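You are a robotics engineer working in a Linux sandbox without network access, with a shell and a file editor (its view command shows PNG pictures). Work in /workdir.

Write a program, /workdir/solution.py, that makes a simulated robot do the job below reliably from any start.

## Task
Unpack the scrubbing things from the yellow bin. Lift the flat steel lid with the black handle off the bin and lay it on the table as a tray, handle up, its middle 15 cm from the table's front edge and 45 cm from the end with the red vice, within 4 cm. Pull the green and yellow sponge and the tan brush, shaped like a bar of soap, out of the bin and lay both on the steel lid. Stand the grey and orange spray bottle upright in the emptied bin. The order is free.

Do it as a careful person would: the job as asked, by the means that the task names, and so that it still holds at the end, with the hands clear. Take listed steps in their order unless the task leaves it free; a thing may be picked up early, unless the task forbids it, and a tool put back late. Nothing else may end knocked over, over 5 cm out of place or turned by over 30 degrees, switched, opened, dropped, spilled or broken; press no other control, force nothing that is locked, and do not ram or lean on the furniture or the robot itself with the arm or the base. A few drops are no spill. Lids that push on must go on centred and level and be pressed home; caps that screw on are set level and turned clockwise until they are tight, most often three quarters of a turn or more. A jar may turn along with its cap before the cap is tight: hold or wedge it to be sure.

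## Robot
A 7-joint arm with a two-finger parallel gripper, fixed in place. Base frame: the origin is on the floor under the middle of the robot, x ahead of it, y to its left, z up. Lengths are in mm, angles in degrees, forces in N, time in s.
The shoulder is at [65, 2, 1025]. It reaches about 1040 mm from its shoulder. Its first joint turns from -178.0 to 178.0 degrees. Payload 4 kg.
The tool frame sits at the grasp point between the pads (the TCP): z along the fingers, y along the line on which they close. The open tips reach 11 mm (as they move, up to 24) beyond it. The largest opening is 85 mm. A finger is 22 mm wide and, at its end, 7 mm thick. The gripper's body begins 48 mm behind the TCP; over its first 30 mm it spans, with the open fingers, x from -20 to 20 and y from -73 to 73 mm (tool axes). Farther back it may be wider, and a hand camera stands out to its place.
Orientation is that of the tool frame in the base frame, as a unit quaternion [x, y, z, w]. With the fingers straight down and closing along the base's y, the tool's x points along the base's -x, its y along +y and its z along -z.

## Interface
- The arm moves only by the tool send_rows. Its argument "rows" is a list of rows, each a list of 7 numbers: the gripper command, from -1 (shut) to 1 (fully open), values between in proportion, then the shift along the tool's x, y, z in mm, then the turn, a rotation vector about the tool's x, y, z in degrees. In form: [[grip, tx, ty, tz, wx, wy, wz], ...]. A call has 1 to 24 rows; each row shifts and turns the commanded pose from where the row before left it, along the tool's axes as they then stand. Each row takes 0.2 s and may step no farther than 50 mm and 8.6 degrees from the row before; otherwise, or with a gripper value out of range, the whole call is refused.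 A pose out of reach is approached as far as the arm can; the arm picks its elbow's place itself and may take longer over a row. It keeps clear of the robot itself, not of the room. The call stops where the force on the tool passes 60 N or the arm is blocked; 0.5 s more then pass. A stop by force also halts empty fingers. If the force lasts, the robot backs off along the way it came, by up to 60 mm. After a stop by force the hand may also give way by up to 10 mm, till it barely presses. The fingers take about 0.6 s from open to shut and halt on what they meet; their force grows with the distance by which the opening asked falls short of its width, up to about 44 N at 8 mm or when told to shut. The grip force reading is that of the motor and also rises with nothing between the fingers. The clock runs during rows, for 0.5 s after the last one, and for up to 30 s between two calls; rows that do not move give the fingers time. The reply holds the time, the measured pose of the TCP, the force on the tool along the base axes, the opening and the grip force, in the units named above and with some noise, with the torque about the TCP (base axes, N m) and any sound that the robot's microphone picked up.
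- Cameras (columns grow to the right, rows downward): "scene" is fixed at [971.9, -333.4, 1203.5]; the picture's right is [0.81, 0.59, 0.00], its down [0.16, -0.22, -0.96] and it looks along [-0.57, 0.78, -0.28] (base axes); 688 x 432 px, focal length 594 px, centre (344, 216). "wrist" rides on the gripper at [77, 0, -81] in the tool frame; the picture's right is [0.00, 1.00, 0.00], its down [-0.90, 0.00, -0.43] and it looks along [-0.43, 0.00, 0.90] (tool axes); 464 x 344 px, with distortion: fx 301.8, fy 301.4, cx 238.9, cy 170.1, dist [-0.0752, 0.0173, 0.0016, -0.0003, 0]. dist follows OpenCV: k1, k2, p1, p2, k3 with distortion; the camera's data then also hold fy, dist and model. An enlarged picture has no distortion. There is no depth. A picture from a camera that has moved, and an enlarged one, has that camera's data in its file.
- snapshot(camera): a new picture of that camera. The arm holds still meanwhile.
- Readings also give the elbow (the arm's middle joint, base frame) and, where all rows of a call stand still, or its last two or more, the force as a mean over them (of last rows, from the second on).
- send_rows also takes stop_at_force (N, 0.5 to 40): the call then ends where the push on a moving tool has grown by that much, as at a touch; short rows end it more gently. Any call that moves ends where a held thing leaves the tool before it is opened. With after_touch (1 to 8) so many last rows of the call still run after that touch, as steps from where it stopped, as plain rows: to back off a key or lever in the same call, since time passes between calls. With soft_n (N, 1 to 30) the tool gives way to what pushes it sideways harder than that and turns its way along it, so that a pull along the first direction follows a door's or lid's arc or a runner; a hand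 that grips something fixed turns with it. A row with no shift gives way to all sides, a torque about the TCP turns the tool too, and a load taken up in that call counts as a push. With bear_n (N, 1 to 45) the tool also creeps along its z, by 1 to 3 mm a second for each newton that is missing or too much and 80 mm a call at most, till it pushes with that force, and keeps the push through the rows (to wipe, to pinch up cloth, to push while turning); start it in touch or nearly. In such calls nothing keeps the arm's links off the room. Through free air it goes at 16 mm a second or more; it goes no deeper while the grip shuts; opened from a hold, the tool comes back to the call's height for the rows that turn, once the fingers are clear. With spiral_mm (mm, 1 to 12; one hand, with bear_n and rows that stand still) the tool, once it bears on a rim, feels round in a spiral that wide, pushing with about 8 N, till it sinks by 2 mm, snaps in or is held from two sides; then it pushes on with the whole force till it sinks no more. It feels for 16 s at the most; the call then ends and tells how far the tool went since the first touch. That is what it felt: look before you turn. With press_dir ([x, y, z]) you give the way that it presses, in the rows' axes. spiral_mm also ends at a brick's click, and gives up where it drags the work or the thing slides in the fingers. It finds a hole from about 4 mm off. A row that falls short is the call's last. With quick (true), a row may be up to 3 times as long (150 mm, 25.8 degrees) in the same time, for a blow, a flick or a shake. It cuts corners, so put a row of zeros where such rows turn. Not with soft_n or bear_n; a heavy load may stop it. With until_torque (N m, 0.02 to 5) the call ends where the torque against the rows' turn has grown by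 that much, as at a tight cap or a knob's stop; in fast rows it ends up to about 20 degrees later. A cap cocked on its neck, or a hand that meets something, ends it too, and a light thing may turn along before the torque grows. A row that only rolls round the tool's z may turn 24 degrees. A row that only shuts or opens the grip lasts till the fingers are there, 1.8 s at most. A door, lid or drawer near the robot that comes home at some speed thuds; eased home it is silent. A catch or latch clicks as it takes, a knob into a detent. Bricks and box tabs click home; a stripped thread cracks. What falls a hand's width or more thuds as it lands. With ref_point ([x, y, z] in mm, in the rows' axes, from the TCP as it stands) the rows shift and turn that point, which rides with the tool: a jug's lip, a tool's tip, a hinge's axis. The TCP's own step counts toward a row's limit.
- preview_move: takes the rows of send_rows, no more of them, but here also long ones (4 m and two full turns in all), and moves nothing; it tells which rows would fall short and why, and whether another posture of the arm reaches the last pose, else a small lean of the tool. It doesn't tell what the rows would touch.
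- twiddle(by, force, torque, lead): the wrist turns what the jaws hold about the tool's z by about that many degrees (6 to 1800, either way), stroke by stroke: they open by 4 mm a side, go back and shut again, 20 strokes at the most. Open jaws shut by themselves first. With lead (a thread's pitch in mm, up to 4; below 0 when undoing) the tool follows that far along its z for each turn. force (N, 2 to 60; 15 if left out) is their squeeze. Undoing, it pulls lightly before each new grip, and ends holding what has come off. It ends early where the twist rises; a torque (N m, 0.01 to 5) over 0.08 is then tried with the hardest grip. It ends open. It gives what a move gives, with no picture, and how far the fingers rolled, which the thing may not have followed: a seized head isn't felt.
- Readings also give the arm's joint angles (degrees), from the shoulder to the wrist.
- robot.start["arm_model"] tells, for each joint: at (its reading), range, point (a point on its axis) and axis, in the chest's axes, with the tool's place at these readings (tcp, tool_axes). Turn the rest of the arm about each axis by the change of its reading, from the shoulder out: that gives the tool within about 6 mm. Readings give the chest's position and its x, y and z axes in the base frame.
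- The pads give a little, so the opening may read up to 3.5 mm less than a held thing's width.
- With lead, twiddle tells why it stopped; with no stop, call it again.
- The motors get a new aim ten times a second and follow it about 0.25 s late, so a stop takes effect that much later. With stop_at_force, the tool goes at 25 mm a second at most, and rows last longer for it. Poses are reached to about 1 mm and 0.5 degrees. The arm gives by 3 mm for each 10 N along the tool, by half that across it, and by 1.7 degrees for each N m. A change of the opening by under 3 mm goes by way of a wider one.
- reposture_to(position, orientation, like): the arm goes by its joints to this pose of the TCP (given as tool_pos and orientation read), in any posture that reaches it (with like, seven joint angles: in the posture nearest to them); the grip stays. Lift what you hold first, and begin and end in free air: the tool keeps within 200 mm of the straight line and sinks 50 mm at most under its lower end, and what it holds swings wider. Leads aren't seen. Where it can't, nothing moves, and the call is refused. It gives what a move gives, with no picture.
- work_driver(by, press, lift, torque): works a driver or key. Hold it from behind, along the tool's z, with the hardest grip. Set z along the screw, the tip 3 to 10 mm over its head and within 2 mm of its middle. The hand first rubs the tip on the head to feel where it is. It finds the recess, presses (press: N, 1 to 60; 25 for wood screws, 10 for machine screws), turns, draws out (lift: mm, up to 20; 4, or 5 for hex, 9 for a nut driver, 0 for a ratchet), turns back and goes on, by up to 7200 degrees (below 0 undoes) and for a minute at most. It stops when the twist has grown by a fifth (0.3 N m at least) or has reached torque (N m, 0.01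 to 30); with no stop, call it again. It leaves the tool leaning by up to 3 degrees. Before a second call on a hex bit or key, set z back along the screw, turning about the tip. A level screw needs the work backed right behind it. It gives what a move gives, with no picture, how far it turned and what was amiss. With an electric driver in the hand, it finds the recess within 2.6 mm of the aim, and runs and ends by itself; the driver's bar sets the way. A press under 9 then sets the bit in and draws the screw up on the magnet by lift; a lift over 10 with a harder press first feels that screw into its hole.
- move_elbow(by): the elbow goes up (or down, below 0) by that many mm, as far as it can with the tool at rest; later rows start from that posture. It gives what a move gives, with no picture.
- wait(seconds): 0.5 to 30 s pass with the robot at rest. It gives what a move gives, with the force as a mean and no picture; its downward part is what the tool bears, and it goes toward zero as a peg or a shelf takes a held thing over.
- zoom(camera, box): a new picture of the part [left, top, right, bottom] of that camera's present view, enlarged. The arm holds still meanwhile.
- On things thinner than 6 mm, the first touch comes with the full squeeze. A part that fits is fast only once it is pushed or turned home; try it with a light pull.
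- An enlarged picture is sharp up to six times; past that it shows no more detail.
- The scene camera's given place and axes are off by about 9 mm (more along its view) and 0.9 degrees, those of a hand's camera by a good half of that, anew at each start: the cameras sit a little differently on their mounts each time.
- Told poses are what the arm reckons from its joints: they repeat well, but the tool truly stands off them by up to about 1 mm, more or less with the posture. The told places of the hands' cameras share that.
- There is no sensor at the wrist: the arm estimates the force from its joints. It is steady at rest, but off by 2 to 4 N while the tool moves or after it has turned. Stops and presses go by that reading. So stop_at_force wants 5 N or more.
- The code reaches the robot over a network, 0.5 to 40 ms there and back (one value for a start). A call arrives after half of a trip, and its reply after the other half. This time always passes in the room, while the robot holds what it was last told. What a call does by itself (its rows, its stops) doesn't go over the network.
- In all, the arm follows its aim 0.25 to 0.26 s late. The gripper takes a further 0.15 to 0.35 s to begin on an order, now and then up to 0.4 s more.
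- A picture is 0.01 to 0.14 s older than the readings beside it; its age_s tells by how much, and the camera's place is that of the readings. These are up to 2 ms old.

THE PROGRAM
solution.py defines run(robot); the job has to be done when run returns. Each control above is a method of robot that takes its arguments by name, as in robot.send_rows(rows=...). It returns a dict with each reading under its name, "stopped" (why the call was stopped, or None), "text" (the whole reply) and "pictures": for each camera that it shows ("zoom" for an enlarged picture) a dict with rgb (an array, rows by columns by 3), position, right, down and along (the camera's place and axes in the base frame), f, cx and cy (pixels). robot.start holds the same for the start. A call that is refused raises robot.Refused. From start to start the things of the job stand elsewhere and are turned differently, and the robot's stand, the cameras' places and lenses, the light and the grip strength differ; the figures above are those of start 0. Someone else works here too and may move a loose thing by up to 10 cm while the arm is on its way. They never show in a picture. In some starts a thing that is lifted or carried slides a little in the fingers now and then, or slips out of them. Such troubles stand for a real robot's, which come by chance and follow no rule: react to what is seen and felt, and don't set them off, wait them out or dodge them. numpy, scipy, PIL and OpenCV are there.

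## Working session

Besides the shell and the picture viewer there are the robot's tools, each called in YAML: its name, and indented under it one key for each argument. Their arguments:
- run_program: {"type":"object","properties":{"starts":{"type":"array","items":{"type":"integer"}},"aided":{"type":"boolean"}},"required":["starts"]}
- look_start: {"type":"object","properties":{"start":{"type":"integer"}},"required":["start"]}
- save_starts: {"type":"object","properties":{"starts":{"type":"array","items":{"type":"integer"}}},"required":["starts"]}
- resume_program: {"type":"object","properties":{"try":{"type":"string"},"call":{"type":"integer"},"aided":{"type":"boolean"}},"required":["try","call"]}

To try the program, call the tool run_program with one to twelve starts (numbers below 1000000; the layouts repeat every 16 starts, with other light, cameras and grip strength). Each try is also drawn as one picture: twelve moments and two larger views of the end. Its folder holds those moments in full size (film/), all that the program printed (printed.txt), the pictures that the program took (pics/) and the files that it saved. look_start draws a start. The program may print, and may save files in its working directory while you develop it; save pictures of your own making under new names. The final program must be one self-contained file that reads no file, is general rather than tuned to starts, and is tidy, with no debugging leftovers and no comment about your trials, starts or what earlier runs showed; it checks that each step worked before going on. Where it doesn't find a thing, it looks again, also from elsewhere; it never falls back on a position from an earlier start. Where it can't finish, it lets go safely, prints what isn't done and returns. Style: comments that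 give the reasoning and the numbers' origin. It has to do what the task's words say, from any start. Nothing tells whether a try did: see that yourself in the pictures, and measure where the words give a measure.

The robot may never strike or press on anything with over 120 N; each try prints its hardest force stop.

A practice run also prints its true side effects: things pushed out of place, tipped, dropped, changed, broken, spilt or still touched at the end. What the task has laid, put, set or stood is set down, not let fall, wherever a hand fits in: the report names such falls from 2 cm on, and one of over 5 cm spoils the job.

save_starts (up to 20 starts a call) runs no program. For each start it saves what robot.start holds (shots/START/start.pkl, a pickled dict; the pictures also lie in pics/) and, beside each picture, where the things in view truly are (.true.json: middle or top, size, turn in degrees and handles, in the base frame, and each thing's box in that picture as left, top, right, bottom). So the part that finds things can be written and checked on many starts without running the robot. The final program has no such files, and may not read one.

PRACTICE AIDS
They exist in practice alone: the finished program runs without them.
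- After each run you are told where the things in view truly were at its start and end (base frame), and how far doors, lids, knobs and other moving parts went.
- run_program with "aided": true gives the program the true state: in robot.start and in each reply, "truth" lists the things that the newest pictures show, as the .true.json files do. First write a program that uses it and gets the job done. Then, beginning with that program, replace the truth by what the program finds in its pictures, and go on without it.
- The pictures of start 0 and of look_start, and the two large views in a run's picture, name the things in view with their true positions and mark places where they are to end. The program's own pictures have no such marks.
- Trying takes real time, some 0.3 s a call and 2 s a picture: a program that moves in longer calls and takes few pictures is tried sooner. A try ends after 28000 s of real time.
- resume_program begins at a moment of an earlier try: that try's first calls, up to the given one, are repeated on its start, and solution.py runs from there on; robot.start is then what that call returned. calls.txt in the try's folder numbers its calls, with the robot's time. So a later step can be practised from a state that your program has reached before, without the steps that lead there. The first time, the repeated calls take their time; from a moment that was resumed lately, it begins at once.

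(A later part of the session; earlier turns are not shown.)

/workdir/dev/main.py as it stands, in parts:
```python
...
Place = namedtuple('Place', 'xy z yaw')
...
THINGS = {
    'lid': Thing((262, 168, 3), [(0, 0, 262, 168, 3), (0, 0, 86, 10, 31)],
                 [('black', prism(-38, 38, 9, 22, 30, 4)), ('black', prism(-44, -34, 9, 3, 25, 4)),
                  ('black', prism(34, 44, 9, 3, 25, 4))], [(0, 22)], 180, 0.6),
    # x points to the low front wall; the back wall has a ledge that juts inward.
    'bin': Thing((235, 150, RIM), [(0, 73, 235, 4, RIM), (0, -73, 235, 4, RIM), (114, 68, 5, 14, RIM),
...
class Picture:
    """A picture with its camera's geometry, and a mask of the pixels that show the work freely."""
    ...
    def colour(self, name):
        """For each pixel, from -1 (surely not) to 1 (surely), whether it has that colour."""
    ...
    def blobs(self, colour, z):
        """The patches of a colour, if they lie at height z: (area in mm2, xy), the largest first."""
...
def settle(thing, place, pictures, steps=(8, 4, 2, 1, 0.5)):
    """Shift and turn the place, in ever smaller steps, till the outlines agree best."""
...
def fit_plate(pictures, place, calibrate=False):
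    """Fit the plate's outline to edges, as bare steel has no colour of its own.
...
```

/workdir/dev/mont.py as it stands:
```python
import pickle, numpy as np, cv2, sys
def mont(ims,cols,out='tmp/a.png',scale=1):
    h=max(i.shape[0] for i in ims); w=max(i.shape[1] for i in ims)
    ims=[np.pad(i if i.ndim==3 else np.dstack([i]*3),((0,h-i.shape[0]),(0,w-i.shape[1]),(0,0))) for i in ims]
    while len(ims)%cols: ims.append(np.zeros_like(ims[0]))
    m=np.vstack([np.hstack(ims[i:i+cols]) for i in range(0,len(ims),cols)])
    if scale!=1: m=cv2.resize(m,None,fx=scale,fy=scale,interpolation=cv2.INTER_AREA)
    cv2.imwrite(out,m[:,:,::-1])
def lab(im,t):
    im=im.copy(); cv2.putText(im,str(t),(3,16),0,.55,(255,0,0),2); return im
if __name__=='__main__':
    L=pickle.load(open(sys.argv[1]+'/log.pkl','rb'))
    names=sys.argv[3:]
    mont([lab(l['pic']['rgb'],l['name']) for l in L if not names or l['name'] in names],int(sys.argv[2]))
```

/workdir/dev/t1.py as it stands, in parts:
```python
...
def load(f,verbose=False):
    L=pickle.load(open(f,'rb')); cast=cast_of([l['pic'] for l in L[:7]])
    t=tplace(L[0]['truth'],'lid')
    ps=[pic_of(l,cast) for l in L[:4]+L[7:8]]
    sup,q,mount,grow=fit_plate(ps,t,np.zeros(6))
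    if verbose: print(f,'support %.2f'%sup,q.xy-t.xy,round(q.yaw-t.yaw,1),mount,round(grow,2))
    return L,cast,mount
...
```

run_program:
  starts: [2,11,12,13,14,15,18,26]
  aided: true

```text
start 2: the program ran to its end; ended at 247 s after 126 calls; force stops 0; side effects: parts brush was dropped, not set down; parts brush was let fall 16 cm into its place; picture: runs/014_start2/film.png
truly, at the start (base frame, mm): bath lid middle [459.0, 362.0, 901.0], turned -139.0 degrees; sponge middle [414.0, 322.0, 780.0]; degreaser spray middle [596.0, 273.0, 872.0], turned -175.0 degrees; degreaser spray trigger middle [627.0, 276.0, 940.0], turned to -0.0 degrees (shut 0.0, open 20.0)
truly, at the end (base frame, mm): bath lid middle [187.0, 662.0, 776.0], turned -45.0 degrees; table front strip top [481.0, 340.0, 760.0], turned -45.0 degrees; sponge middle [414.0, 322.0, 780.0]; parts brush middle [438.0, 559.0, 778.0], turned -65.0 degrees; degreaser spray middle [596.0, 273.0, 872.0], turned -175.0 degrees; motor bin top [447.0, 352.0, 764.0], turned -49.0 degrees; parts bin middle [447.0, 352.0, 822.0], turned -49.0 degrees; brushed motor middle [533.0, 561.0, 779.0], turned 136.0 degrees; phase wire middle [486.0, 600.0, 767.0]; degreaser spray trigger middle [627.0, 276.0, 940.0], turned to -0.0 degrees (shut 0.0, open 20.0); phase wire middle [482.0, 603.0, 766.0]; phase wire middle [479.0, 606.0, 765.0]; brushless motor middle [511.0, 628.0, 775.0], turned -138.0 degrees; large flanged pulley middle [560.0, 676.0, 814.0], turned to 0.0 degrees (shut 0.0, open 360.0); motor bell middle [499.0, 641.0, 774.0], turned to 0.1 degrees (shut 0.0, open 360.0); brass gear middle [601.0, 637.0, 818.0], turned to 0.0 degrees (shut 0.0, open 360.0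)
truly, parts that move: degreaser spray trigger turns from 0 (shut) to 20 (open) degrees: -0 at the start, -0 to -0 on the way, -0 at the end; hollow-ended pulley turns from 0 (shut) to 360 (open) degrees: 0 at the start, 0 to 0 on the way, 0 at the end; pinion turns from 0 (shut) to 360 (open) degrees: -0 at the start, -0 to -0 on the way, -0 at the end; pinion turns from 0 (shut) to 360 (open) degrees: -0 at the start, -0 to -0 on the way, -0 at the end; pinion turns from 0 (shut) to 360 (open) degrees: -0 at the start, -0 to -0 on the way, -0 at the end; pinion turns from 0 (shut) to 360 (open) degrees: -0 at the start, -0 to -0 on the way, -0 at the end; brass gear turns from 0 (shut) to 360 (open) degrees: 0 at the start, 0 to 0 on the way, 0 at the end; motor bell turns from 0 (shut) to 360 (open) degrees: 0.1 at the start, 0.1 to 0.1 on the way, 0.1 at the end
Looking again: the brush left the fingers.
Stopped: the brush is not to be seen. Not done or not checked: brush, sponge, bottle.
GOAL [189.4 659.5] true [191. 658.]

start 11: the program ran to its end; ended at 229 s after 124 calls; force stops 0; side effects: none; picture: runs/014_start11/film.png
truly, at the start (base frame, mm): bath lid middle [434.0, 280.0, 901.0], turned 142.0 degrees; sponge middle [386.0, 317.0, 780.0]; parts brush middle [466.0, 256.0, 781.0], turned 142.0 degrees; degreaser spray middle [663.0, 159.0, 872.0], turned -53.0 degrees; parts bin middle [422.0, 289.0, 822.0], turned -128.0 degrees; degreaser spray trigger middle [645.0, 184.0, 940.0], turned to -0.0 degrees (shut 0.0, open 20.0); five-way motor plug middle [550.0, 457.0, 764.0], turned 32.0 degrees; motor lead middle [573.0, 440.0, 766.0]; brushed motor middle [462.0, 561.0, 779.0], turned 136.0 degrees; ferrite-lead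 round stepper motor middle [559.0, 487.0, 770.0], turned -46.0 degrees; pinion middle [617.0, 435.0, 790.0], turned to -0.0 degrees (shut 0.0, open 360.0); brass-pinion round stepper motor middle [615.0, 435.0, 771.0], turned -101.0 degrees; phase wire middle [415.0, 600.0, 767.0]; phase wire middle [412.0, 603.0, 766.0]; phase wire middle [408.0, 606.0, 765.0]
truly, at the end (base frame, mm): bath lid middle [115.0, 657.0, 776.0], turned 135.0 degrees; table front strip top [410.0, 340.0, 760.0], turned -45.0 degrees; sponge middle [386.0, 317.0, 780.0]; parts brush middle [184.0, 538.0, 784.0], turned -86.0 degrees; degreaser spray middle [663.0, 159.0, 872.0], turned -53.0 degrees; motor bin top [422.0, 289.0, 764.0], turned -128.0 degrees
truly, parts that move: degreaser spray trigger turns from 0 (shut) to 20 (open) degrees: -0 at the start, -0 to -0 on the way, -0 at the end; pinion turns from 0 (shut) to 360 (open) degrees: -0 at the start, -0 to -0 on the way, -0 at the end; hollow-ended pulley turns from 0 (shut) to 360 (open) degrees: 0 at the start, 0 to 0 on the way, 0 at the end; pinion turns from 0 (shut) to 360 (open) degrees: -0 at the start, -0 to -0 on the way, -0 at the end; pinion turns from 0 (shut) to 360 (open) degrees: -0 at the start, -0 to -0 on the way, -0 at the end; pinion turns from 0 (shut) to 360 (open) degrees: -0 at the start, -0 to -0 on the way, -0 at the end; motor bell turns from 0 (shut) to 360 (open) degrees: 0.1 at the start, 0.1 to 0.1 on the way, 0.1 at the end; large flanged pulley turns from 0 (shut) to 360 (open) degrees: 0 at the start, 0 to 0 on the way, 0 at the end
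Looking again: the brush left the fingers.
Stopped: the brush is not to be seen. Not done or not checked: brush, sponge, bottle.
GOAL [114.5 657.7] true [120. 658.]

start 12: the program ran to its end; ended at 360 s after 184 calls; force stops 0; side effects: none; picture: runs/014_start12/film.png
truly, at the start (base frame, mm): bath lid middle [387.0, 334.0, 901.0], turned 142.0 degrees; sponge middle [340.0, 371.0, 780.0]; parts brush middle [419.0, 309.0, 781.0], turned 142.0 degrees; degreaser spray middle [580.0, 64.0, 872.0], turned 147.0 degrees; parts bin middle [375.0, 343.0, 822.0], turned -128.0 degrees; rubber stamp middle [311.0, 707.0, 794.0], turned -45.0 degrees
truly, at the end (base frame, mm): bath lid middle [184.0, 591.0, 776.0], turned 136.0 degrees; table front strip top [481.0, 269.0, 760.0], turned -45.0 degrees; sponge middle [112.0, 645.0, 782.0]; parts brush middle [220.0, 630.0, 783.0], turned 136.0 degrees; degreaser spray middle [384.0, 341.0, 876.0], turned 142.0 degrees; degreaser spray trigger middle [408.0, 322.0, 944.0], turned to -0.0 degrees (shut 0.0, open 20.0); parts bin middle [376.0, 344.0, 822.0], turned -128.0 degrees
truly, parts that move: degreaser spray trigger turns from 0 (shut) to 20 (open) degrees: -0 at the start, -0 to -0 on the way, -0 at the end; hollow-ended pulley turns from 0 (shut) to 360 (open) degrees: 0 at the start, 0 to 0 on the way, 0 at the end; pinion turns from 0 (shut) to 360 (open) degrees: -0 at the start, -0 to -0 on the way, -0 at the end; brass gear turns from 0 (shut) to 360 (open) degrees: 0 at the start, 0 to 0 on the way, 0 at the end; motor bell turns from 0 (shut) to 360 (open) degrees: 0.1 at the start, 0.1 to 0.1 on the way, 0.1 at the end; large flanged pulley turns from 0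 (shut) to 360 (open) degrees: 0 at the start, 0 to 0 on the way, 0 at the end; vice jaw slides from 0 (shut) to 80 (open) mm: 0 at the start, 0 to 0 on the way, 0 at the end; parts scale tare button slides from 0 (shut) to 2 (open) mm: -0 at the start, -0 to -0 on the way, -0 at the end
Looking again: the brush left the fingers.
Done: the lid is on the table with the brush and the sponge on it, and the bottle stands in the bin.
GOAL [182.9 591.2] true [191. 587.]

start 13: the program ran to its end; ended at 57 s after 31 calls; force stops 0; side effects: none; picture: runs/014_start13/film.png
truly, at the start (base frame, mm): bath lid middle [425.0, 480.0, 901.0], turned -48.0 degrees; table front strip top [445.0, 375.0, 760.0], turned -45.0 degrees; sponge middle [465.0, 436.0, 780.0]; parts brush middle [398.0, 510.0, 781.0], turned -48.0 degrees; degreaser spray middle [674.0, 182.0, 872.0], turned -164.0 degrees; degreaser spray trigger middle [704.0, 191.0, 940.0], turned to -0.0 degrees (shut 0.0, open 20.0); parts bin middle [435.0, 469.0, 822.0], turned 42.0 degrees
truly, at the end (base frame, mm): bath lid middle [425.0, 480.0, 901.0], turned -48.0 degrees; table front strip top [445.0, 375.0, 760.0], turned -45.0 degrees; sponge middle [465.0, 436.0, 780.0]; parts brush middle [398.0, 510.0, 781.0], turned -48.0 degrees; degreaser spray middle [674.0, 182.0, 872.0], turned -164.0 degrees
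truly, parts that move: degreaser spray trigger turns from 0 (shut) to 20 (open) degrees: -0 at the start, -0 to -0 on the way, -0 at the end
Stopped: the lid is not to be seen. Not done or not checked: lid, brush, sponge, bottle.
GOAL None true [155. 693.]

start 14: the program ran to its end; ended at 324 s after 154 calls; force stops 0; side effects: none; picture: runs/014_start14/film.png
truly, at the start (base frame, mm): bath lid middle [363.0, 408.0, 901.0], turned 162.0 degrees; table front strip top [410.0, 340.0, 760.0], turned -45.0 degrees; sponge middle [306.0, 427.0, 780.0]; parts brush middle [401.0, 395.0, 781.0], turned 162.0 degrees; degreaser spray middle [599.0, 123.0, 872.0], turned -143.0 degrees; degreaser spray trigger middle [623.0, 142.0, 940.0], turned to -0.0 degrees (shut 0.0, open 20.0); pinion middle [617.0, 435.0, 790.0], turned to -0.0 degrees (shut 0.0, open 360.0); parts bin middle [348.0, 412.0, 822.0], turned -108.0 degrees; brass-pinion round stepper motor middle [615.0, 435.0, 771.0], turned -101.0 degrees; motor lead middle [573.0, 440.0, 766.0]; five-way motor plug middle [550.0, 457.0, 764.0], turned 32.0 degrees
truly, at the end (base frame, mm): bath lid middle [118.0, 655.0, 776.0], turned 136.0 degrees; sponge middle [164.0, 578.0, 782.0]; parts brush middle [156.0, 692.0, 783.0], turned -44.0 degrees; degreaser spray middle [350.0, 418.0, 876.0], turned -108.0 degrees; degreaser spray trigger middle [359.0, 447.0, 944.0], turned to -0.0 degrees (shut 0.0, open 20.0); parts bin middle [348.0, 412.0, 822.0], turned -108.0 degrees
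truly, parts that move: degreaser spray trigger turns from 0 (shut) to 20 (open) degrees: -0 at the start, -0 to -0 on the way, -0 at the end; pinion turns from 0 (shut) to 360 (open) degrees: -0 at the start, -0 to -0 on the way, -0 at the end; hollow-ended pulley turns from 0 (shut) to 360 (open) degrees: 0 at the start, 0 to 0 on the way, 0 at the end; motor bell turns from 0 (shut) to 360 (open) degrees: 0.1 at the start, 0.1 to 0.1 on the way, 0.1 at the end; brass gear turns from 0 (shut) to 360 (open) degrees: 0 at the start, 0 to 0 on the way, 0 at the end; large flanged pulley turns from 0 (shut) to 360 (open) degrees: 0 at the start, 0 to 0 on the way, 0 at the end; vice jaw slides from 0 (shut) to 80 (open) mm: 0 at the start, 0 to 0 on the way, 0 at the end; parts scale tare button slides from 0 (shut) to 2 (open) mm: -0 at the start, -0 to -0 on the way, -0 at the end
Done: the lid is on the table with the brush and the sponge on it, and the bottle stands in the bin.
GOAL [119.  654.8] true [120. 658.]

start 15: the program ran to its end; ended at 318 s after 154 calls; force stops 0; side effects: none; picture: runs/014_start15/film.png
truly, at the start (base frame, mm): bath lid middle [395.0, 503.0, 901.0], turned -36.0 degrees; table front strip top [445.0, 375.0, 760.0], turned -45.0 degrees; sponge middle [444.0, 467.0, 780.0]; parts brush middle [362.0, 526.0, 781.0], turned -36.0 degrees; degreaser spray middle [493.0, 218.0, 872.0], turned 61.0 degrees; degreaser spray trigger middle [478.0, 191.0, 940.0], turned to -0.0 degrees (shut 0.0, open 20.0); parts bin middle [407.0, 494.0, 822.0], turned 54.0 degrees
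truly, at the end (base frame, mm): bath lid middle [160.0, 692.0, 776.0], turned -45.0 degrees; table front strip top [445.0, 375.0, 760.0], turned -45.0 degrees; sponge middle [228.0, 629.0, 782.0]; degreaser spray middle [405.0, 503.0, 876.0], turned -66.0 degrees; degreaser spray trigger middle [392.0, 531.0, 944.0], turned to -0.0 degrees (shut 0.0, open 20.0); parts bin middle [407.0, 494.0, 822.0], turned 54.0 degrees; brushed motor middle [498.0, 596.0, 779.0], turned 136.0 degrees; brushless motor middle [475.0, 663.0, 775.0], turned -138.0 degrees; motor bell middle [464.0, 676.0, 774.0], turned to 0.1 degrees (shut 0.0, open 360.0)
truly, parts that move: degreaser spray trigger turns from 0 (shut) to 20 (open) degrees: -0 at the start, -0 to -0 on the way, -0 at the end; hollow-ended pulley turns from 0 (shut) to 360 (open) degrees: 0 at the start, 0 to 0 on the way, 0 at the end; pinion turns from 0 (shut) to 360 (open) degrees: -0 at the start, -0 to -0 on the way, -0 at the end; brass gear turns from 0 (shut) to 360 (open) degrees: 0 at the start, 0 to 0 on the way, 0 at the end; motor bell turns from 0 (shut) to 360 (open) degrees: 0.1 at the start, 0.1 to 0.1 on the way, 0.1 at the end; large flanged pulley turns from 0 (shut) to 360 (open) degrees: 0 at the start, 0 to 0 on the way, 0 at the end; vice jaw slides from 0 (shut) to 80 (open) mm: 0 at the start, 0 to 0 on the way, 0 at the end; vice screw bar turns from 0 (shut) to 200 (open) degrees: 0 at the start, 0 to 0 on the way, 0 at the end
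Done: the lid is on the table with the brush and the sponge on it, and the bottle stands in the bin.
GOAL [155.1 695.7] true [155. 693.]

start 18: the program ran to its end; ended at 314 s after 154 calls; force stops 0; side effects: none; picture: runs/014_start18/film.png
truly, at the start (base frame, mm): bath lid middle [459.0, 361.0, 901.0], turned -139.0 degrees; sponge middle [414.0, 322.0, 780.0]; degreaser spray middle [596.0, 273.0, 872.0], turned -175.0 degrees
truly, at the end (base frame, mm): bath lid middle [193.0, 658.0, 776.0], turned -45.0 degrees; sponge middle [110.0, 708.0, 782.0]; parts brush middle [228.0, 694.0, 783.0], turned -45.0 degrees; degreaser spray middle [455.0, 357.0, 876.0], turned -139.0 degrees; degreaser spray trigger middle [478.0, 378.0, 944.0], turned to -0.0 degrees (shut 0.0, open 20.0); parts bin middle [448.0, 351.0, 822.0], turned -49.0 degrees
truly, parts that move: degreaser spray trigger turns from 0 (shut) to 20 (open) degrees: -0 at the start, -0 to -0 on the way, -0 at the end; hollow-ended pulley turns from 0 (shut) to 360 (open) degrees: 0 at the start, 0 to 0 on the way, 0 at the end; pinion turns from 0 (shut) to 360 (open) degrees: -0 at the start, -0 to -0 on the way, -0 at the end; pinion turns from 0 (shut) to 360 (open) degrees: -0 at the start, -0 to -0 on the way, -0 at the end; pinion turns from 0 (shut) to 360 (open) degrees: -0 at the start, -0 to -0 on the way, -0 at the end; pinion turns from 0 (shut) to 360 (open) degrees: -0 at the start, -0 to -0 on the way, -0 at the end; pinion turns from 0 (shut) to 360 (open) degrees: -0 at the start, -0 to -0 on the way, -0 at the end; brass gear turns from 0 (shut) to 360 (open) degrees: 0 at the start, 0 to 0 on the way, 0 at the end
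Done: the lid is on the table with the brush and the sponge on it, and the bottle stands in the bin.
GOAL [192.5 657.1] true [191. 658.]

start 26: the program ran to its end; ended at 320 s after 155 calls; force stops 0; side effects: none; picture: runs/014_start26/film.png
truly, at the start (base frame, mm): bath lid middle [369.0, 404.0, 901.0], turned -19.0 degrees; sponge middle [426.0, 384.0, 780.0]; parts brush middle [331.0, 417.0, 781.0], turned -19.0 degrees; degreaser spray middle [627.0, 230.0, 872.0], turned -141.0 degrees; parts bin middle [383.0, 399.0, 822.0], turned 71.0 degrees
truly, at the end (base frame, mm): bath lid middle [152.0, 695.0, 776.0], turned -45.0 degrees; table front strip top [445.0, 375.0, 760.0], turned -45.0 degrees; sponge middle [200.0, 611.0, 782.0]; parts brush middle [189.0, 732.0, 783.0], turned -45.0 degrees; degreaser spray middle [389.0, 411.0, 876.0], turned -110.0 degrees; degreaser spray trigger middle [399.0, 440.0, 944.0], turned to -0.0 degrees (shut 0.0, open 20.0); parts bin middle [383.0, 399.0, 822.0], turned 71.0 degrees
truly, parts that move: degreaser spray trigger turns from 0 (shut) to 20 (open) degrees: -0 at the start, -0 to -0 on the way, -0 at the end; hollow-ended pulley turns from 0 (shut) to 360 (open) degrees: 0 at the start, 0 to 0 on the way, 0 at the end; pinion turns from 0 (shut) to 360 (open) degrees: -0 at the start, -0 to -0 on the way, -0 at the end; motor bell turns from 0 (shut) to 360 (open) degrees: 0.1 at the start, 0.1 to 0.1 on the way, 0.1 at the end; brass gear turns from 0 (shut) to 360 (open) degrees: 0 at the start, 0 to 0 on the way, 0 at the end; large flanged pulley turns from 0 (shut) to 360 (open) degrees: 0 at the start, 0 to 0 on the way, 0 at the end; vice jaw slides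 from 0 (shut) to 80 (open) mm: 0 at the start, 0 to 0 on the way, 0 at the end; motor shaft turns from 0 (shut) to 360 (open) degrees: -0 at the start, -0 to -0 on the way, -0 at the end
Done: the lid is on the table with the brush and the sponge on it, and the bottle stands in the bin.
GOAL [152.2 693.9] true [155. 693.]
```

```bash
cd /workdir && for s in 2 11 12; do echo == $s; grep -v "pic \|find/look\|locate lid" runs/014_start$s/out.txt | grep -B17 -A3 "Looking again" | cut -c1-170; done; echo == 13;  grep "locate\|calib" runs/014_start13/out.txt | cut -c1-150
```

```text
== 2
  #65 t=130.4 take/feel [482.5, 382.6, 842.2] F [0.6, 0.5, 0.0] w 51.7 0.0 [ 64  42  36  96 -40  40  32]  
  #66 t=131.5 take/feel [481.8, 382.8, 834.4] F [-0.6, -0.3, 0.7] w 51.7 0.1 [ 64  42  35  96 -40  38  33]  
    still 0.66 [ 3. -0.  0.] -1.2
  #68 t=134.2 take/feel [483.4, 382.5, 793.6] F [0.0, 0.2, 0.5] w 51.7 0.1 [ 61  46  31  98 -43  32  36]  
  #69 t=136.2 take/open_to [483.4, 382.4, 793.8] F [0.2, 0.3, 0.4] w 36.1 37.5 [ 61  46  31  98 -43  32  36]  
  #70 t=137.4 take/open_to [483.4, 382.4, 793.8] F [0.3, 0.3, 0.4] w 36.1 37.6 [ 61  46  31  98 -43  32  36]  
  #71 t=139.1 carry [475.7, 376.2, 834.4] F [0.8, -0.7, -1.4] w 36.1 37.3 [ 63  41  34  98 -39  36  33]  
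      truth parts brush [489.0, 388.0, 781.0] -> [482.0, 382.0, 822.0] -138.0 0 rel [  6.   6. -12.]
  #72 t=141.9 carry [476.3, 376.3, 944.1] F [0.1, 0.0, -2.4] w 36.1 37.8 [ 69  33  43  90 -31  52  25]  
      truth parts brush [482.0, 382.0, 822.0] -> [482.0, 382.0, 931.0] -139.0 0 rel [  6.   6. -13.]
  #73 t=143.8 carry/deliver/travel/<genexpr> [475.9, 376.1, 974.0] F [-1.1, -0.9, -1.6] w 36.1 38.0 [ 70  31  44  88 -29  56  22]  
      truth parts brush [482.0, 382.0, 931.0] -> [482.0, 382.0, 961.0] -139.0 0 rel [  6.   6. -13.]
  #74 t=147.3 carry/deliver/travel/<genexpr> [294.0, 606.3, 976.0] F [-0.9, -0.3, -0.4] w 0.0 29.8 [ 73  43  21  60 -27  71  57] stopped in row 15: the held thing left th
      truth bath lid [188.0, 660.0, 776.0] -> [187.0, 662.0, 776.0] -45.0 0 rel [-107.   56. -200.]
      truth parts brush [482.0, 382.0, 961.0] -> [438.0, 559.0, 778.0] -65.0 90 rel [ 144.  -47. -198.]
  #75 t=149.4 open_to [296.4, 605.1, 975.8] F [0.6, -1.3, -0.3] w 51.7 0.2 [ 73  43  21  60 -27  71  57]  
  #76 t=150.2  [296.3, 605.1, 975.8] F [0.5, -1.3, -0.3] w 51.7 0.1 [ 73  43  21  60 -27  71  57]  
Looking again: the brush left the fingers.
    locate brush 762 0.51 (array([420.1, 556.9]), 115.6) true ([438.0, 559.0, 778.0], -65.0)
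    locate brush 762 0.46 (array([423.6, 553. ]), 115.6) true ([438.0, 559.0, 778.0], -65.0)
    locate brush 762 0.48 (array([423.7, 552.9]), 115.7) true ([438.0, 559.0, 778.0], -65.0)
== 11
    still 0.76 [-2. -0.  0.] 0.0
  #66 t=136.7 take/feel [460.9, 258.6, 840.0] F [-1.0, -0.6, 1.6] w 52.0 0.1 [ 85  84 107 104 -76  91 -16]  
  #67 t=137.7 take/feel [460.4, 258.7, 831.8] F [-1.4, -0.2, -0.6] w 52.0 0.0 [ 85  85 107 104 -76  90 -16]  
    still 0.69 [-1.  1.  0.] -1.2
  #69 t=140.0 take/feel [460.6, 259.6, 793.3] F [1.7, 1.1, 0.4] w 52.0 0.0 [ 85  88 103 105 -80  88 -16]  
  #70 t=141.8 take/open_to [460.4, 259.7, 793.5] F [1.9, 0.8, 0.3] w 35.6 21.7 [ 85  88 103 105 -80  88 -16]  
  #71 t=142.9 take/open_to [460.5, 259.7, 793.5] F [1.8, 0.4, 0.7] w 35.6 22.1 [ 85  88 103 105 -80  88 -16]  
  #72 t=144.8 carry [452.5, 266.5, 834.9] F [1.7, 0.0, -2.7] w 35.6 21.8 [ 86  84 107 104 -76  91 -17]  
      truth parts brush [466.0, 256.0, 781.0] -> [457.0, 263.0, 822.0] 142.0 0 rel [  4.  -4. -13.]
  #73 t=147.5 carry [451.4, 265.9, 944.3] F [2.2, 0.1, -1.2] w 36.0 22.0 [ 85  75 115  96 -66  98 -18]  
      truth parts brush [457.0, 263.0, 822.0] -> [457.0, 262.0, 928.0] 143.0 3 rel [  6.  -4. -16.]
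  #74 t=149.4 carry/deliver/travel/<genexpr> [451.7, 266.0, 974.4] F [3.0, -0.5, -0.7] w 36.0 21.6 [ 86  71 115  93 -62  98 -19]  
      truth parts brush [457.0, 262.0, 928.0] -> [457.0, 262.0, 958.0] 143.0 3 rel [  5.  -4. -16.]
  #75 t=155.0 carry/deliver/travel/<genexpr> [231.0, 580.6, 974.1] F [2.5, 0.1, -1.4] w 0.0 16.5 [108  61  95  77 -76  93  61] stopped in row 24: the held thing left the 
      truth parts brush [457.0, 262.0, 958.0] -> [184.0, 538.0, 784.0] -86.0 97 rel [ -47.  -43. -190.]
  #76 t=156.5 open_to [231.4, 580.1, 974.2] F [1.6, 0.5, -1.1] w 51.7 0.1 [108  61  95  77 -76  93  62]  
  #77 t=157.2  [231.3, 580.1, 974.5] F [2.1, 0.4, -1.3] w 51.7 0.0 [108  61  95  77 -76  93  62]  
Looking again: the brush left the fingers.
    locate brush 762 0.46 (array([198.6, 539.8]), 94.3) true ([184.0, 538.0, 784.0], -86.0)
    locate brush 762 0.46 (array([182.5, 539.2]), 94.4) true ([184.0, 538.0, 784.0], -86.0)
    locate brush 762 0.39 (array([235.2, 783.2]), 118.8) true ([184.0, 538.0, 784.0], -86.0)
== 12
    locate bin 760 0.53 (array([376.7, 346.3]), 141.7) true ([375.0, 343.0, 822.0], -128.0)
    locate brush 762 0.87 (array([419.6, 311.8]), 142.5) true ([419.0, 309.0, 781.0], 142.0)
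    locate sponge 762 0.96 (array([339.1, 372. ]), 52.3) true ([340.0, 371.0, 780.0], None)
  #60 t=124.1 take/approach/travel/<genexpr> [416.5, 314.0, 943.6] F [-1.4, 1.6, -0.9] w 84.8 0.1 [ 67  29  29  92  -5  61 104]  
  #61 t=125.9 take/open_to [416.5, 314.0, 943.7] F [-1.5, 0.6, -1.8] w 51.5 0.1 [ 67  29  29  92  -5  61 104]  
    still 0.81 [-1.  1.  0.] 0.0
  #63 t=131.3 take/feel [417.5, 312.7, 841.6] F [0.1, 1.1, 3.2] w 51.5 0.1 [ 65  37  26 100  -8  45 105]  
  #64 t=132.2 take/feel [417.1, 312.7, 832.6] F [-1.5, -0.4, -1.5] w 51.5 0.1 [ 65  38  26 100  -8  43 105]  
    still 0.62 [-3. -0.  0.] 0.0
  #66 t=134.7 take/feel [416.8, 314.5, 794.5] F [-1.8, -1.5, 0.1] w 51.5 0.1 [ 64  42  25 102 -11  38 106]  
  #67 t=136.4 take/open_to [416.5, 314.6, 794.5] F [-0.9, -1.1, 0.0] w 35.5 27.6 [ 64  42  25 102 -11  38 106]  
      truth parts brush [419.0, 309.0, 781.0] -> [420.0, 311.0, 781.0] 142.0 0 rel [  4.  -4. -14.]
  #68 t=137.6 take/open_to [416.5, 314.6, 794.5] F [-1.1, -1.0, 0.4] w 35.5 27.6 [ 64  42  25 102 -11  38 106]  
  #69 t=139.8 carry [409.5, 320.4, 834.2] F [-0.1, -0.6, 0.2] w 0.0 22.4 [ 66  38  26 100  -8  44 104] stopped in row 6: the held thing left the tool; the commanded pose 
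      truth parts brush [420.0, 311.0, 781.0] -> [417.0, 313.0, 781.0] 141.0 0 rel [  8.  -7. -53.]
  #70 t=141.6 open_to [409.5, 320.4, 834.2] F [0.1, -0.8, 0.6] w 52.8 0.0 [ 66  38  26 100  -8  44 104]  
  #71 t=143.9  [409.5, 320.5, 935.3] F [-1.5, -0.2, -1.6] w 52.8 0.0 [ 68  29  29  93  -4  59 102]  
Looking again: the brush left the fingers.
  SHORT [ 98.8  42.4 854.8] [47.6 95.   0. ] [ 143.4  343.3 1019.6] [66.  48.9  0.2] [ 43. -18. -36. 145.  24.   3. -39.] 8] out of reach, approached as far as the arm ca
  #76 ELBOW [143.5, 343.6, 1019.7] [ 43 -18 -35 145  24   3 -39] 
  SHORT [ 98.8  42.4 854.8] [47.6 95.   0. ] [ 142.7  342.7 1019.8] [66.  48.8  0.2] [ 43. -18. -35. 145.  23.   3. -39.] 9] out of reach, approached as far as the arm ca
== 13
    locate lid 885 0.26 (array([288.4, 225.6]), 45.1) true ([425.0, 480.0, 901.0], -48.0)
    locate lid 760 0.49 (array([520.6, 664.5]), 133.0) true ([425.0, 480.0, 901.0], -48.0)
    locate lid 885 0.25 (array([577.7, 477.3]), 142.0) true ([425.0, 480.0, 901.0], -48.0)
    locate lid 760 0.15 (array([603.1, 475.1]), 144.5) true ([425.0, 480.0, 901.0], -48.0)
    locate lid 885 0.33 (array([348.8, 147.5]), 44.9) true ([425.0, 480.0, 901.0], -48.0)
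    locate lid 760 0.10 (array([197.3,  15.3]), 108.6) true ([425.0, 480.0, 901.0], -48.0)
    locate lid 885 0.27 (array([158.3, 317.9]), -0.4) true ([425.0, 480.0, 901.0], -48.0)
    locate lid 760 0.16 (array([ 96. , 250.9]), 3.6) true ([425.0, 480.0, 901.0], -48.0)
    locate lid 885 0.36 (array([ 847.9, -122.4]), 45.1) true ([425.0, 480.0, 901.0], -48.0)
    locate lid 760 0.36 (array([ 210.5, -166.2]), 44.7) true ([425.0, 480.0, 901.0], -48.0)
    locate lid 885 0.21 (array([360.9, -20.2]), 93.9) true ([425.0, 480.0, 901.0], -48.0)
    locate lid 760 0.25 (array([271.5, -26.5]), 94.1) true ([425.0, 480.0, 901.0], -48.0)
    locate lid 885 0.17 (array([652.8, 526.5]), 36.5) true ([425.0, 480.0, 901.0], -48.0)
    locate lid 760 0.29 (array([701.5, 520.6]), 41.9) true ([425.0, 480.0, 901.0], -48.0)
    locate lid 885 0.29 (array([427.2, 652. ]), 134.8) true ([425.0, 480.0, 901.0], -48.0)
    locate lid 760 0.28 (array([526.4, 662.4]), 130.0) true ([425.0, 480.0, 901.0], -48.0)
    locate lid 885 0.44 (array([417. , 480.5]), 132.0) true ([425.0, 480.0, 901.0], -48.0)
    locate lid 760 0.16 (array([146.1, 193.2]), 180.1) true ([425.0, 480.0, 901.0], -48.0)
```

```bash
cd /workdir && python3 - <<'E'
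import pickle,sys
sys.path.insert(0,'dev')
from mont import *
ims=[]
for r,idx in (('014_start13',[1,2,3,5,6,13]),('014_start2',[25,26,27]),('014_start11',[24,25,26])):
    L=pickle.load(open(f'runs/{r}/log.pkl','rb'))['log']
    ims+=[lab(L[i]['pic']['rgb'],'%s %d %s'%(r[9:],i,L[i]['who'][-18:])) for i in idx]
mont(ims,4,scale=0.97)
E
grep -n "find_lid" runs/014_start13/out.txt | cut -c1-140 | head -8
```

```text
14:  #14 t=23.2 find_lid/look/travel/<genexpr> [432.5, 380.5, 1233.2] F [-0.4, -1.2, 0.4] w 85.3 0.0 [56 20 20 51 -9 93  6]  
15:  #15 pic 5 find_lid/look
18:  #16 t=26.3 find_lid/look/travel/<genexpr> [503.8, 380.4, 1234.8] F [1.6, -0.2, 1.1] w 85.3 0.0 [ 48  29  21  36 -13  98   5]  
19:  #17 pic 6 find_lid/look
22:  #18 t=30.2 find_lid/look/travel/<genexpr> [356.5, 385.8, 1233.8] F [2.8, -1.1, 1.8] w 85.3 0.0 [63 12 15 61 -4 90  3]  
23:  #19 pic 7 find_lid/look
26:  #20 t=33.3 find_lid/look/travel/<genexpr> [300.1, 447.3, 1235.1] F [2.2, 0.0, 0.8] w 85.3 0.0 [68 15 11 57 -4 90  3]  
27:  #21 pic 8 find_lid/look
```

View /workdir/tmp/a.png

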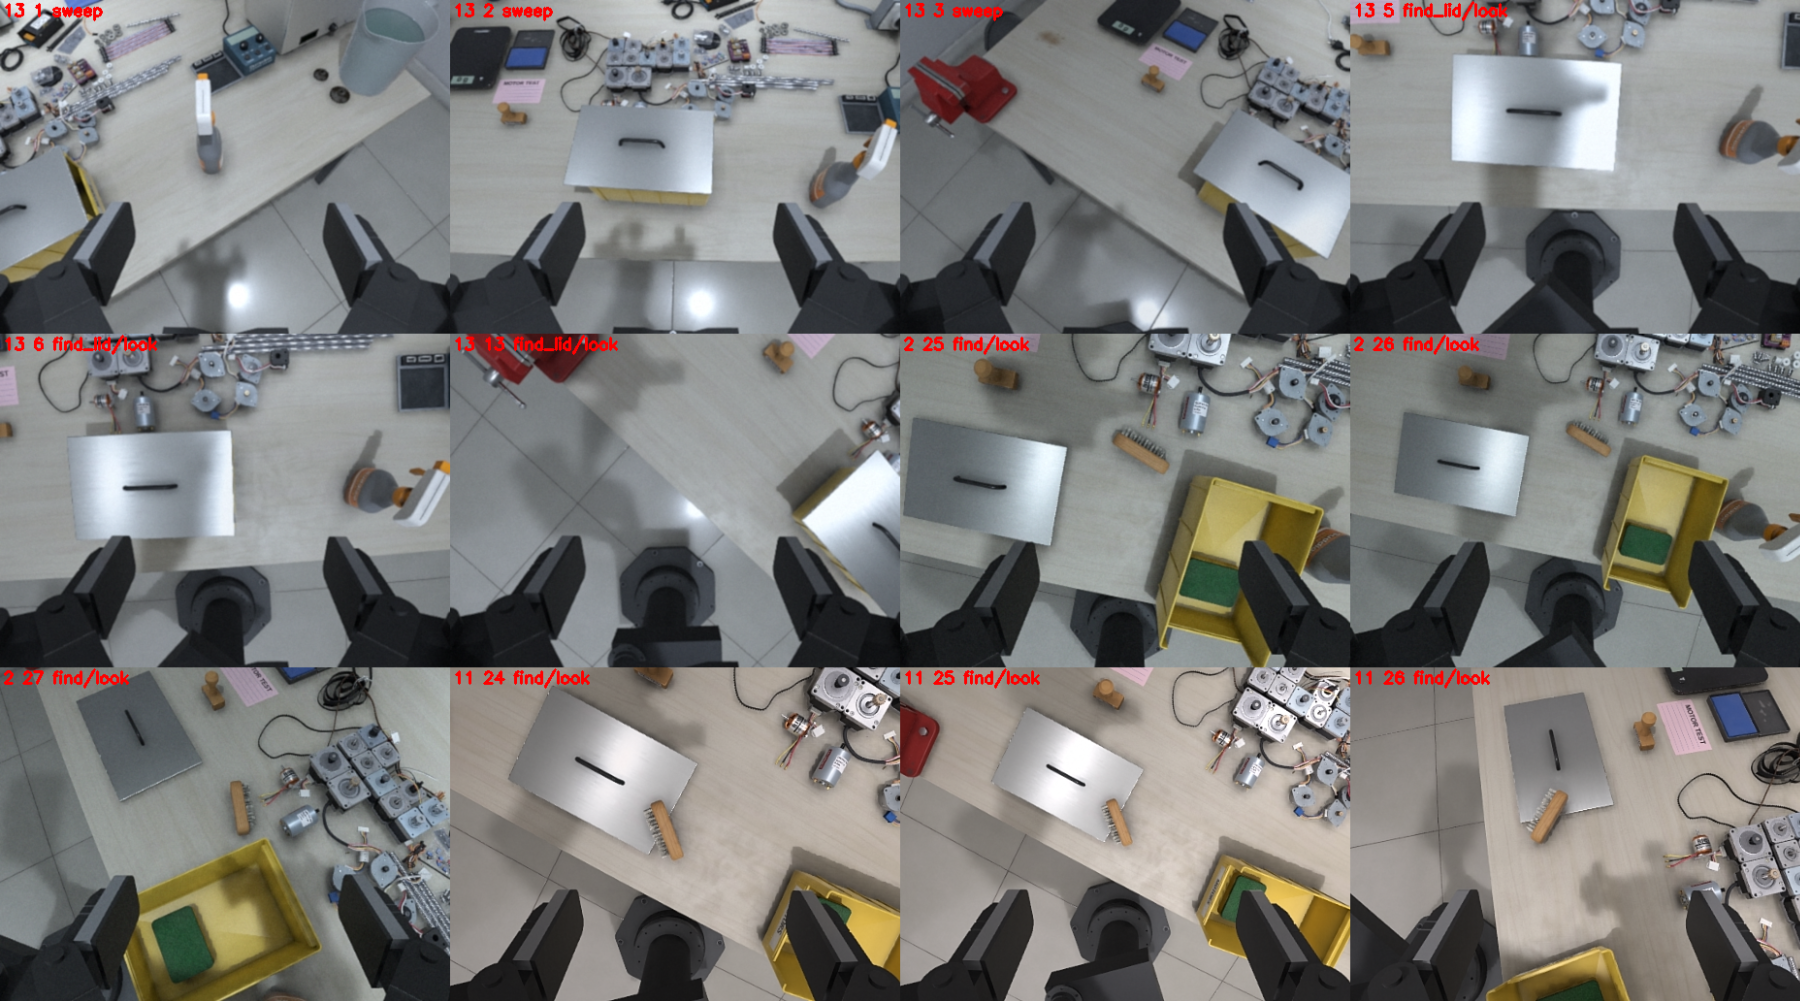

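```bash
cd /workdir && cat > tmp/t4.py <<'E'
import sys,pickle,glob; sys.path.insert(0,'dev')
from main import *
from mont import *
np.set_printoptions(precision=2,suppress=True,linewidth=220)
D=pickle.load(open('runs/014_start13/log.pkl','rb')); L=D['log']; print(D['cast']); ims=[]
for i in (5,6,7):
    p=Picture(L[i]['pic'],D['cast'])
    print([(round(a),xy.round()) for a,xy in p.blobs('black',907)[:16]])
    P=Place(np.array([425,480.]),885,-48)
    s=settle(THINGS['lid'],P,[p],(16,8,4)); print(s, fit_plate([p],s[1]), fit_plate([p],s[1],True))
    ims+=[p.raw,((p.colour('black')+1)*127).astype('u1')]
mont(ims,4)
E
python3 tmp/t4.py
```

```text
[0.97 1.   1.02]
[(6583, array([197., 417.])), (5538, array([286., 234.])), (5424, array([459., 158.])), (1872, array([474., 581.])), (1817, array([645., 216.])), (1721, array([520., 590.])), (1059, array([769., 286.])), (964, array([504., 138.])), (885, array([337., 307.])), (705, array([431., 477.])), (614, array([140., 281.])), (571, array([  3., 475.])), (529, array([670., 452.])), (496, array([615., 260.])), (432, array([588., 515.])), (420, array([495., -69.]))]
(np.float64(0.5523023775571725), Place(xy=array([433.33, 476.73]), z=885, yaw=-48)) (np.float64(0.057971014492753624), Place(xy=array([429.82, 479.02]), z=885, yaw=np.float64(-50.027872605546186)), array([], dtype=float64)) (np.float64(0.9855072463768116), Place(xy=array([426.14, 484.32]), z=885, yaw=np.float64(-47.73315760887478)), array([  0.23,   0.89, -11.61,  -0.01,  -0.24,  -0.03]))
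[(6910, array([275., 439.])), (6615, array([520., 154.])), (3320, array([568., 598.])), (2331, array([806., 265.])), (2185, array([494., 568.])), (1924, array([655., 218.])), (1414, array([357., 275.])), (1100, array([388., 296.])), (885, array([584., 470.])), (741, array([698., 458.])), (621, array([435., 477.])), (612, array([329., 156.])), (590, array([ 88., 514.])), (529, array([641., 261.])), (526, array([839., 283.])), (506, array([233., 281.]))]
(np.float64(0.529408995600323), Place(xy=array([436.  , 473.76]), z=885, yaw=-48)) (np.float64(0.16666666666666666), Place(xy=array([434.88, 479.79]), z=885, yaw=np.float64(-46.19434786273531)), array([], dtype=float64)) (np.float64(0.8985507246376812), Place(xy=array([426.77, 485.9 ]), z=885, yaw=np.float64(-47.528709310030735)), array([  0.36,   0.76, -10.49,  -0.02,  -0.36,  -0.05]))
[(6426, array([116., 393.])), (5846, array([408., 164.])), (3392, array([243., 269.])), (964, array([456., 153.])), (956, array([482., -35.])), (931, array([627., 225.])), (786, array([234., 130.])), (768, array([281., 315.])), (593, array([424., 482.])), (579, array([-84., 427.])), (578, array([589., 260.])), (567, array([ 76., 250.])), (476, array([287., 353.])), (303, array([335.,  54.])), (289, array([ 23., 291.])), (259, array([102., 265.]))]
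(np.float64(0.4776195640226937), Place(xy=array([427.68, 477.03]), z=885, yaw=-48)) (np.float64(0.06521739130434782), Place(xy=array([423.31, 478.68]), z=885, yaw=np.float64(-48.32051181440124)), array([], dtype=float64)) (np.float64(0.9710144927536232), Place(xy=array([425.44, 483.83]), z=885, yaw=np.float64(-47.57763905862935)), array([  0.13,   0.87, -10.37,   0.04,  -0.1 ,  -0.01]))
```

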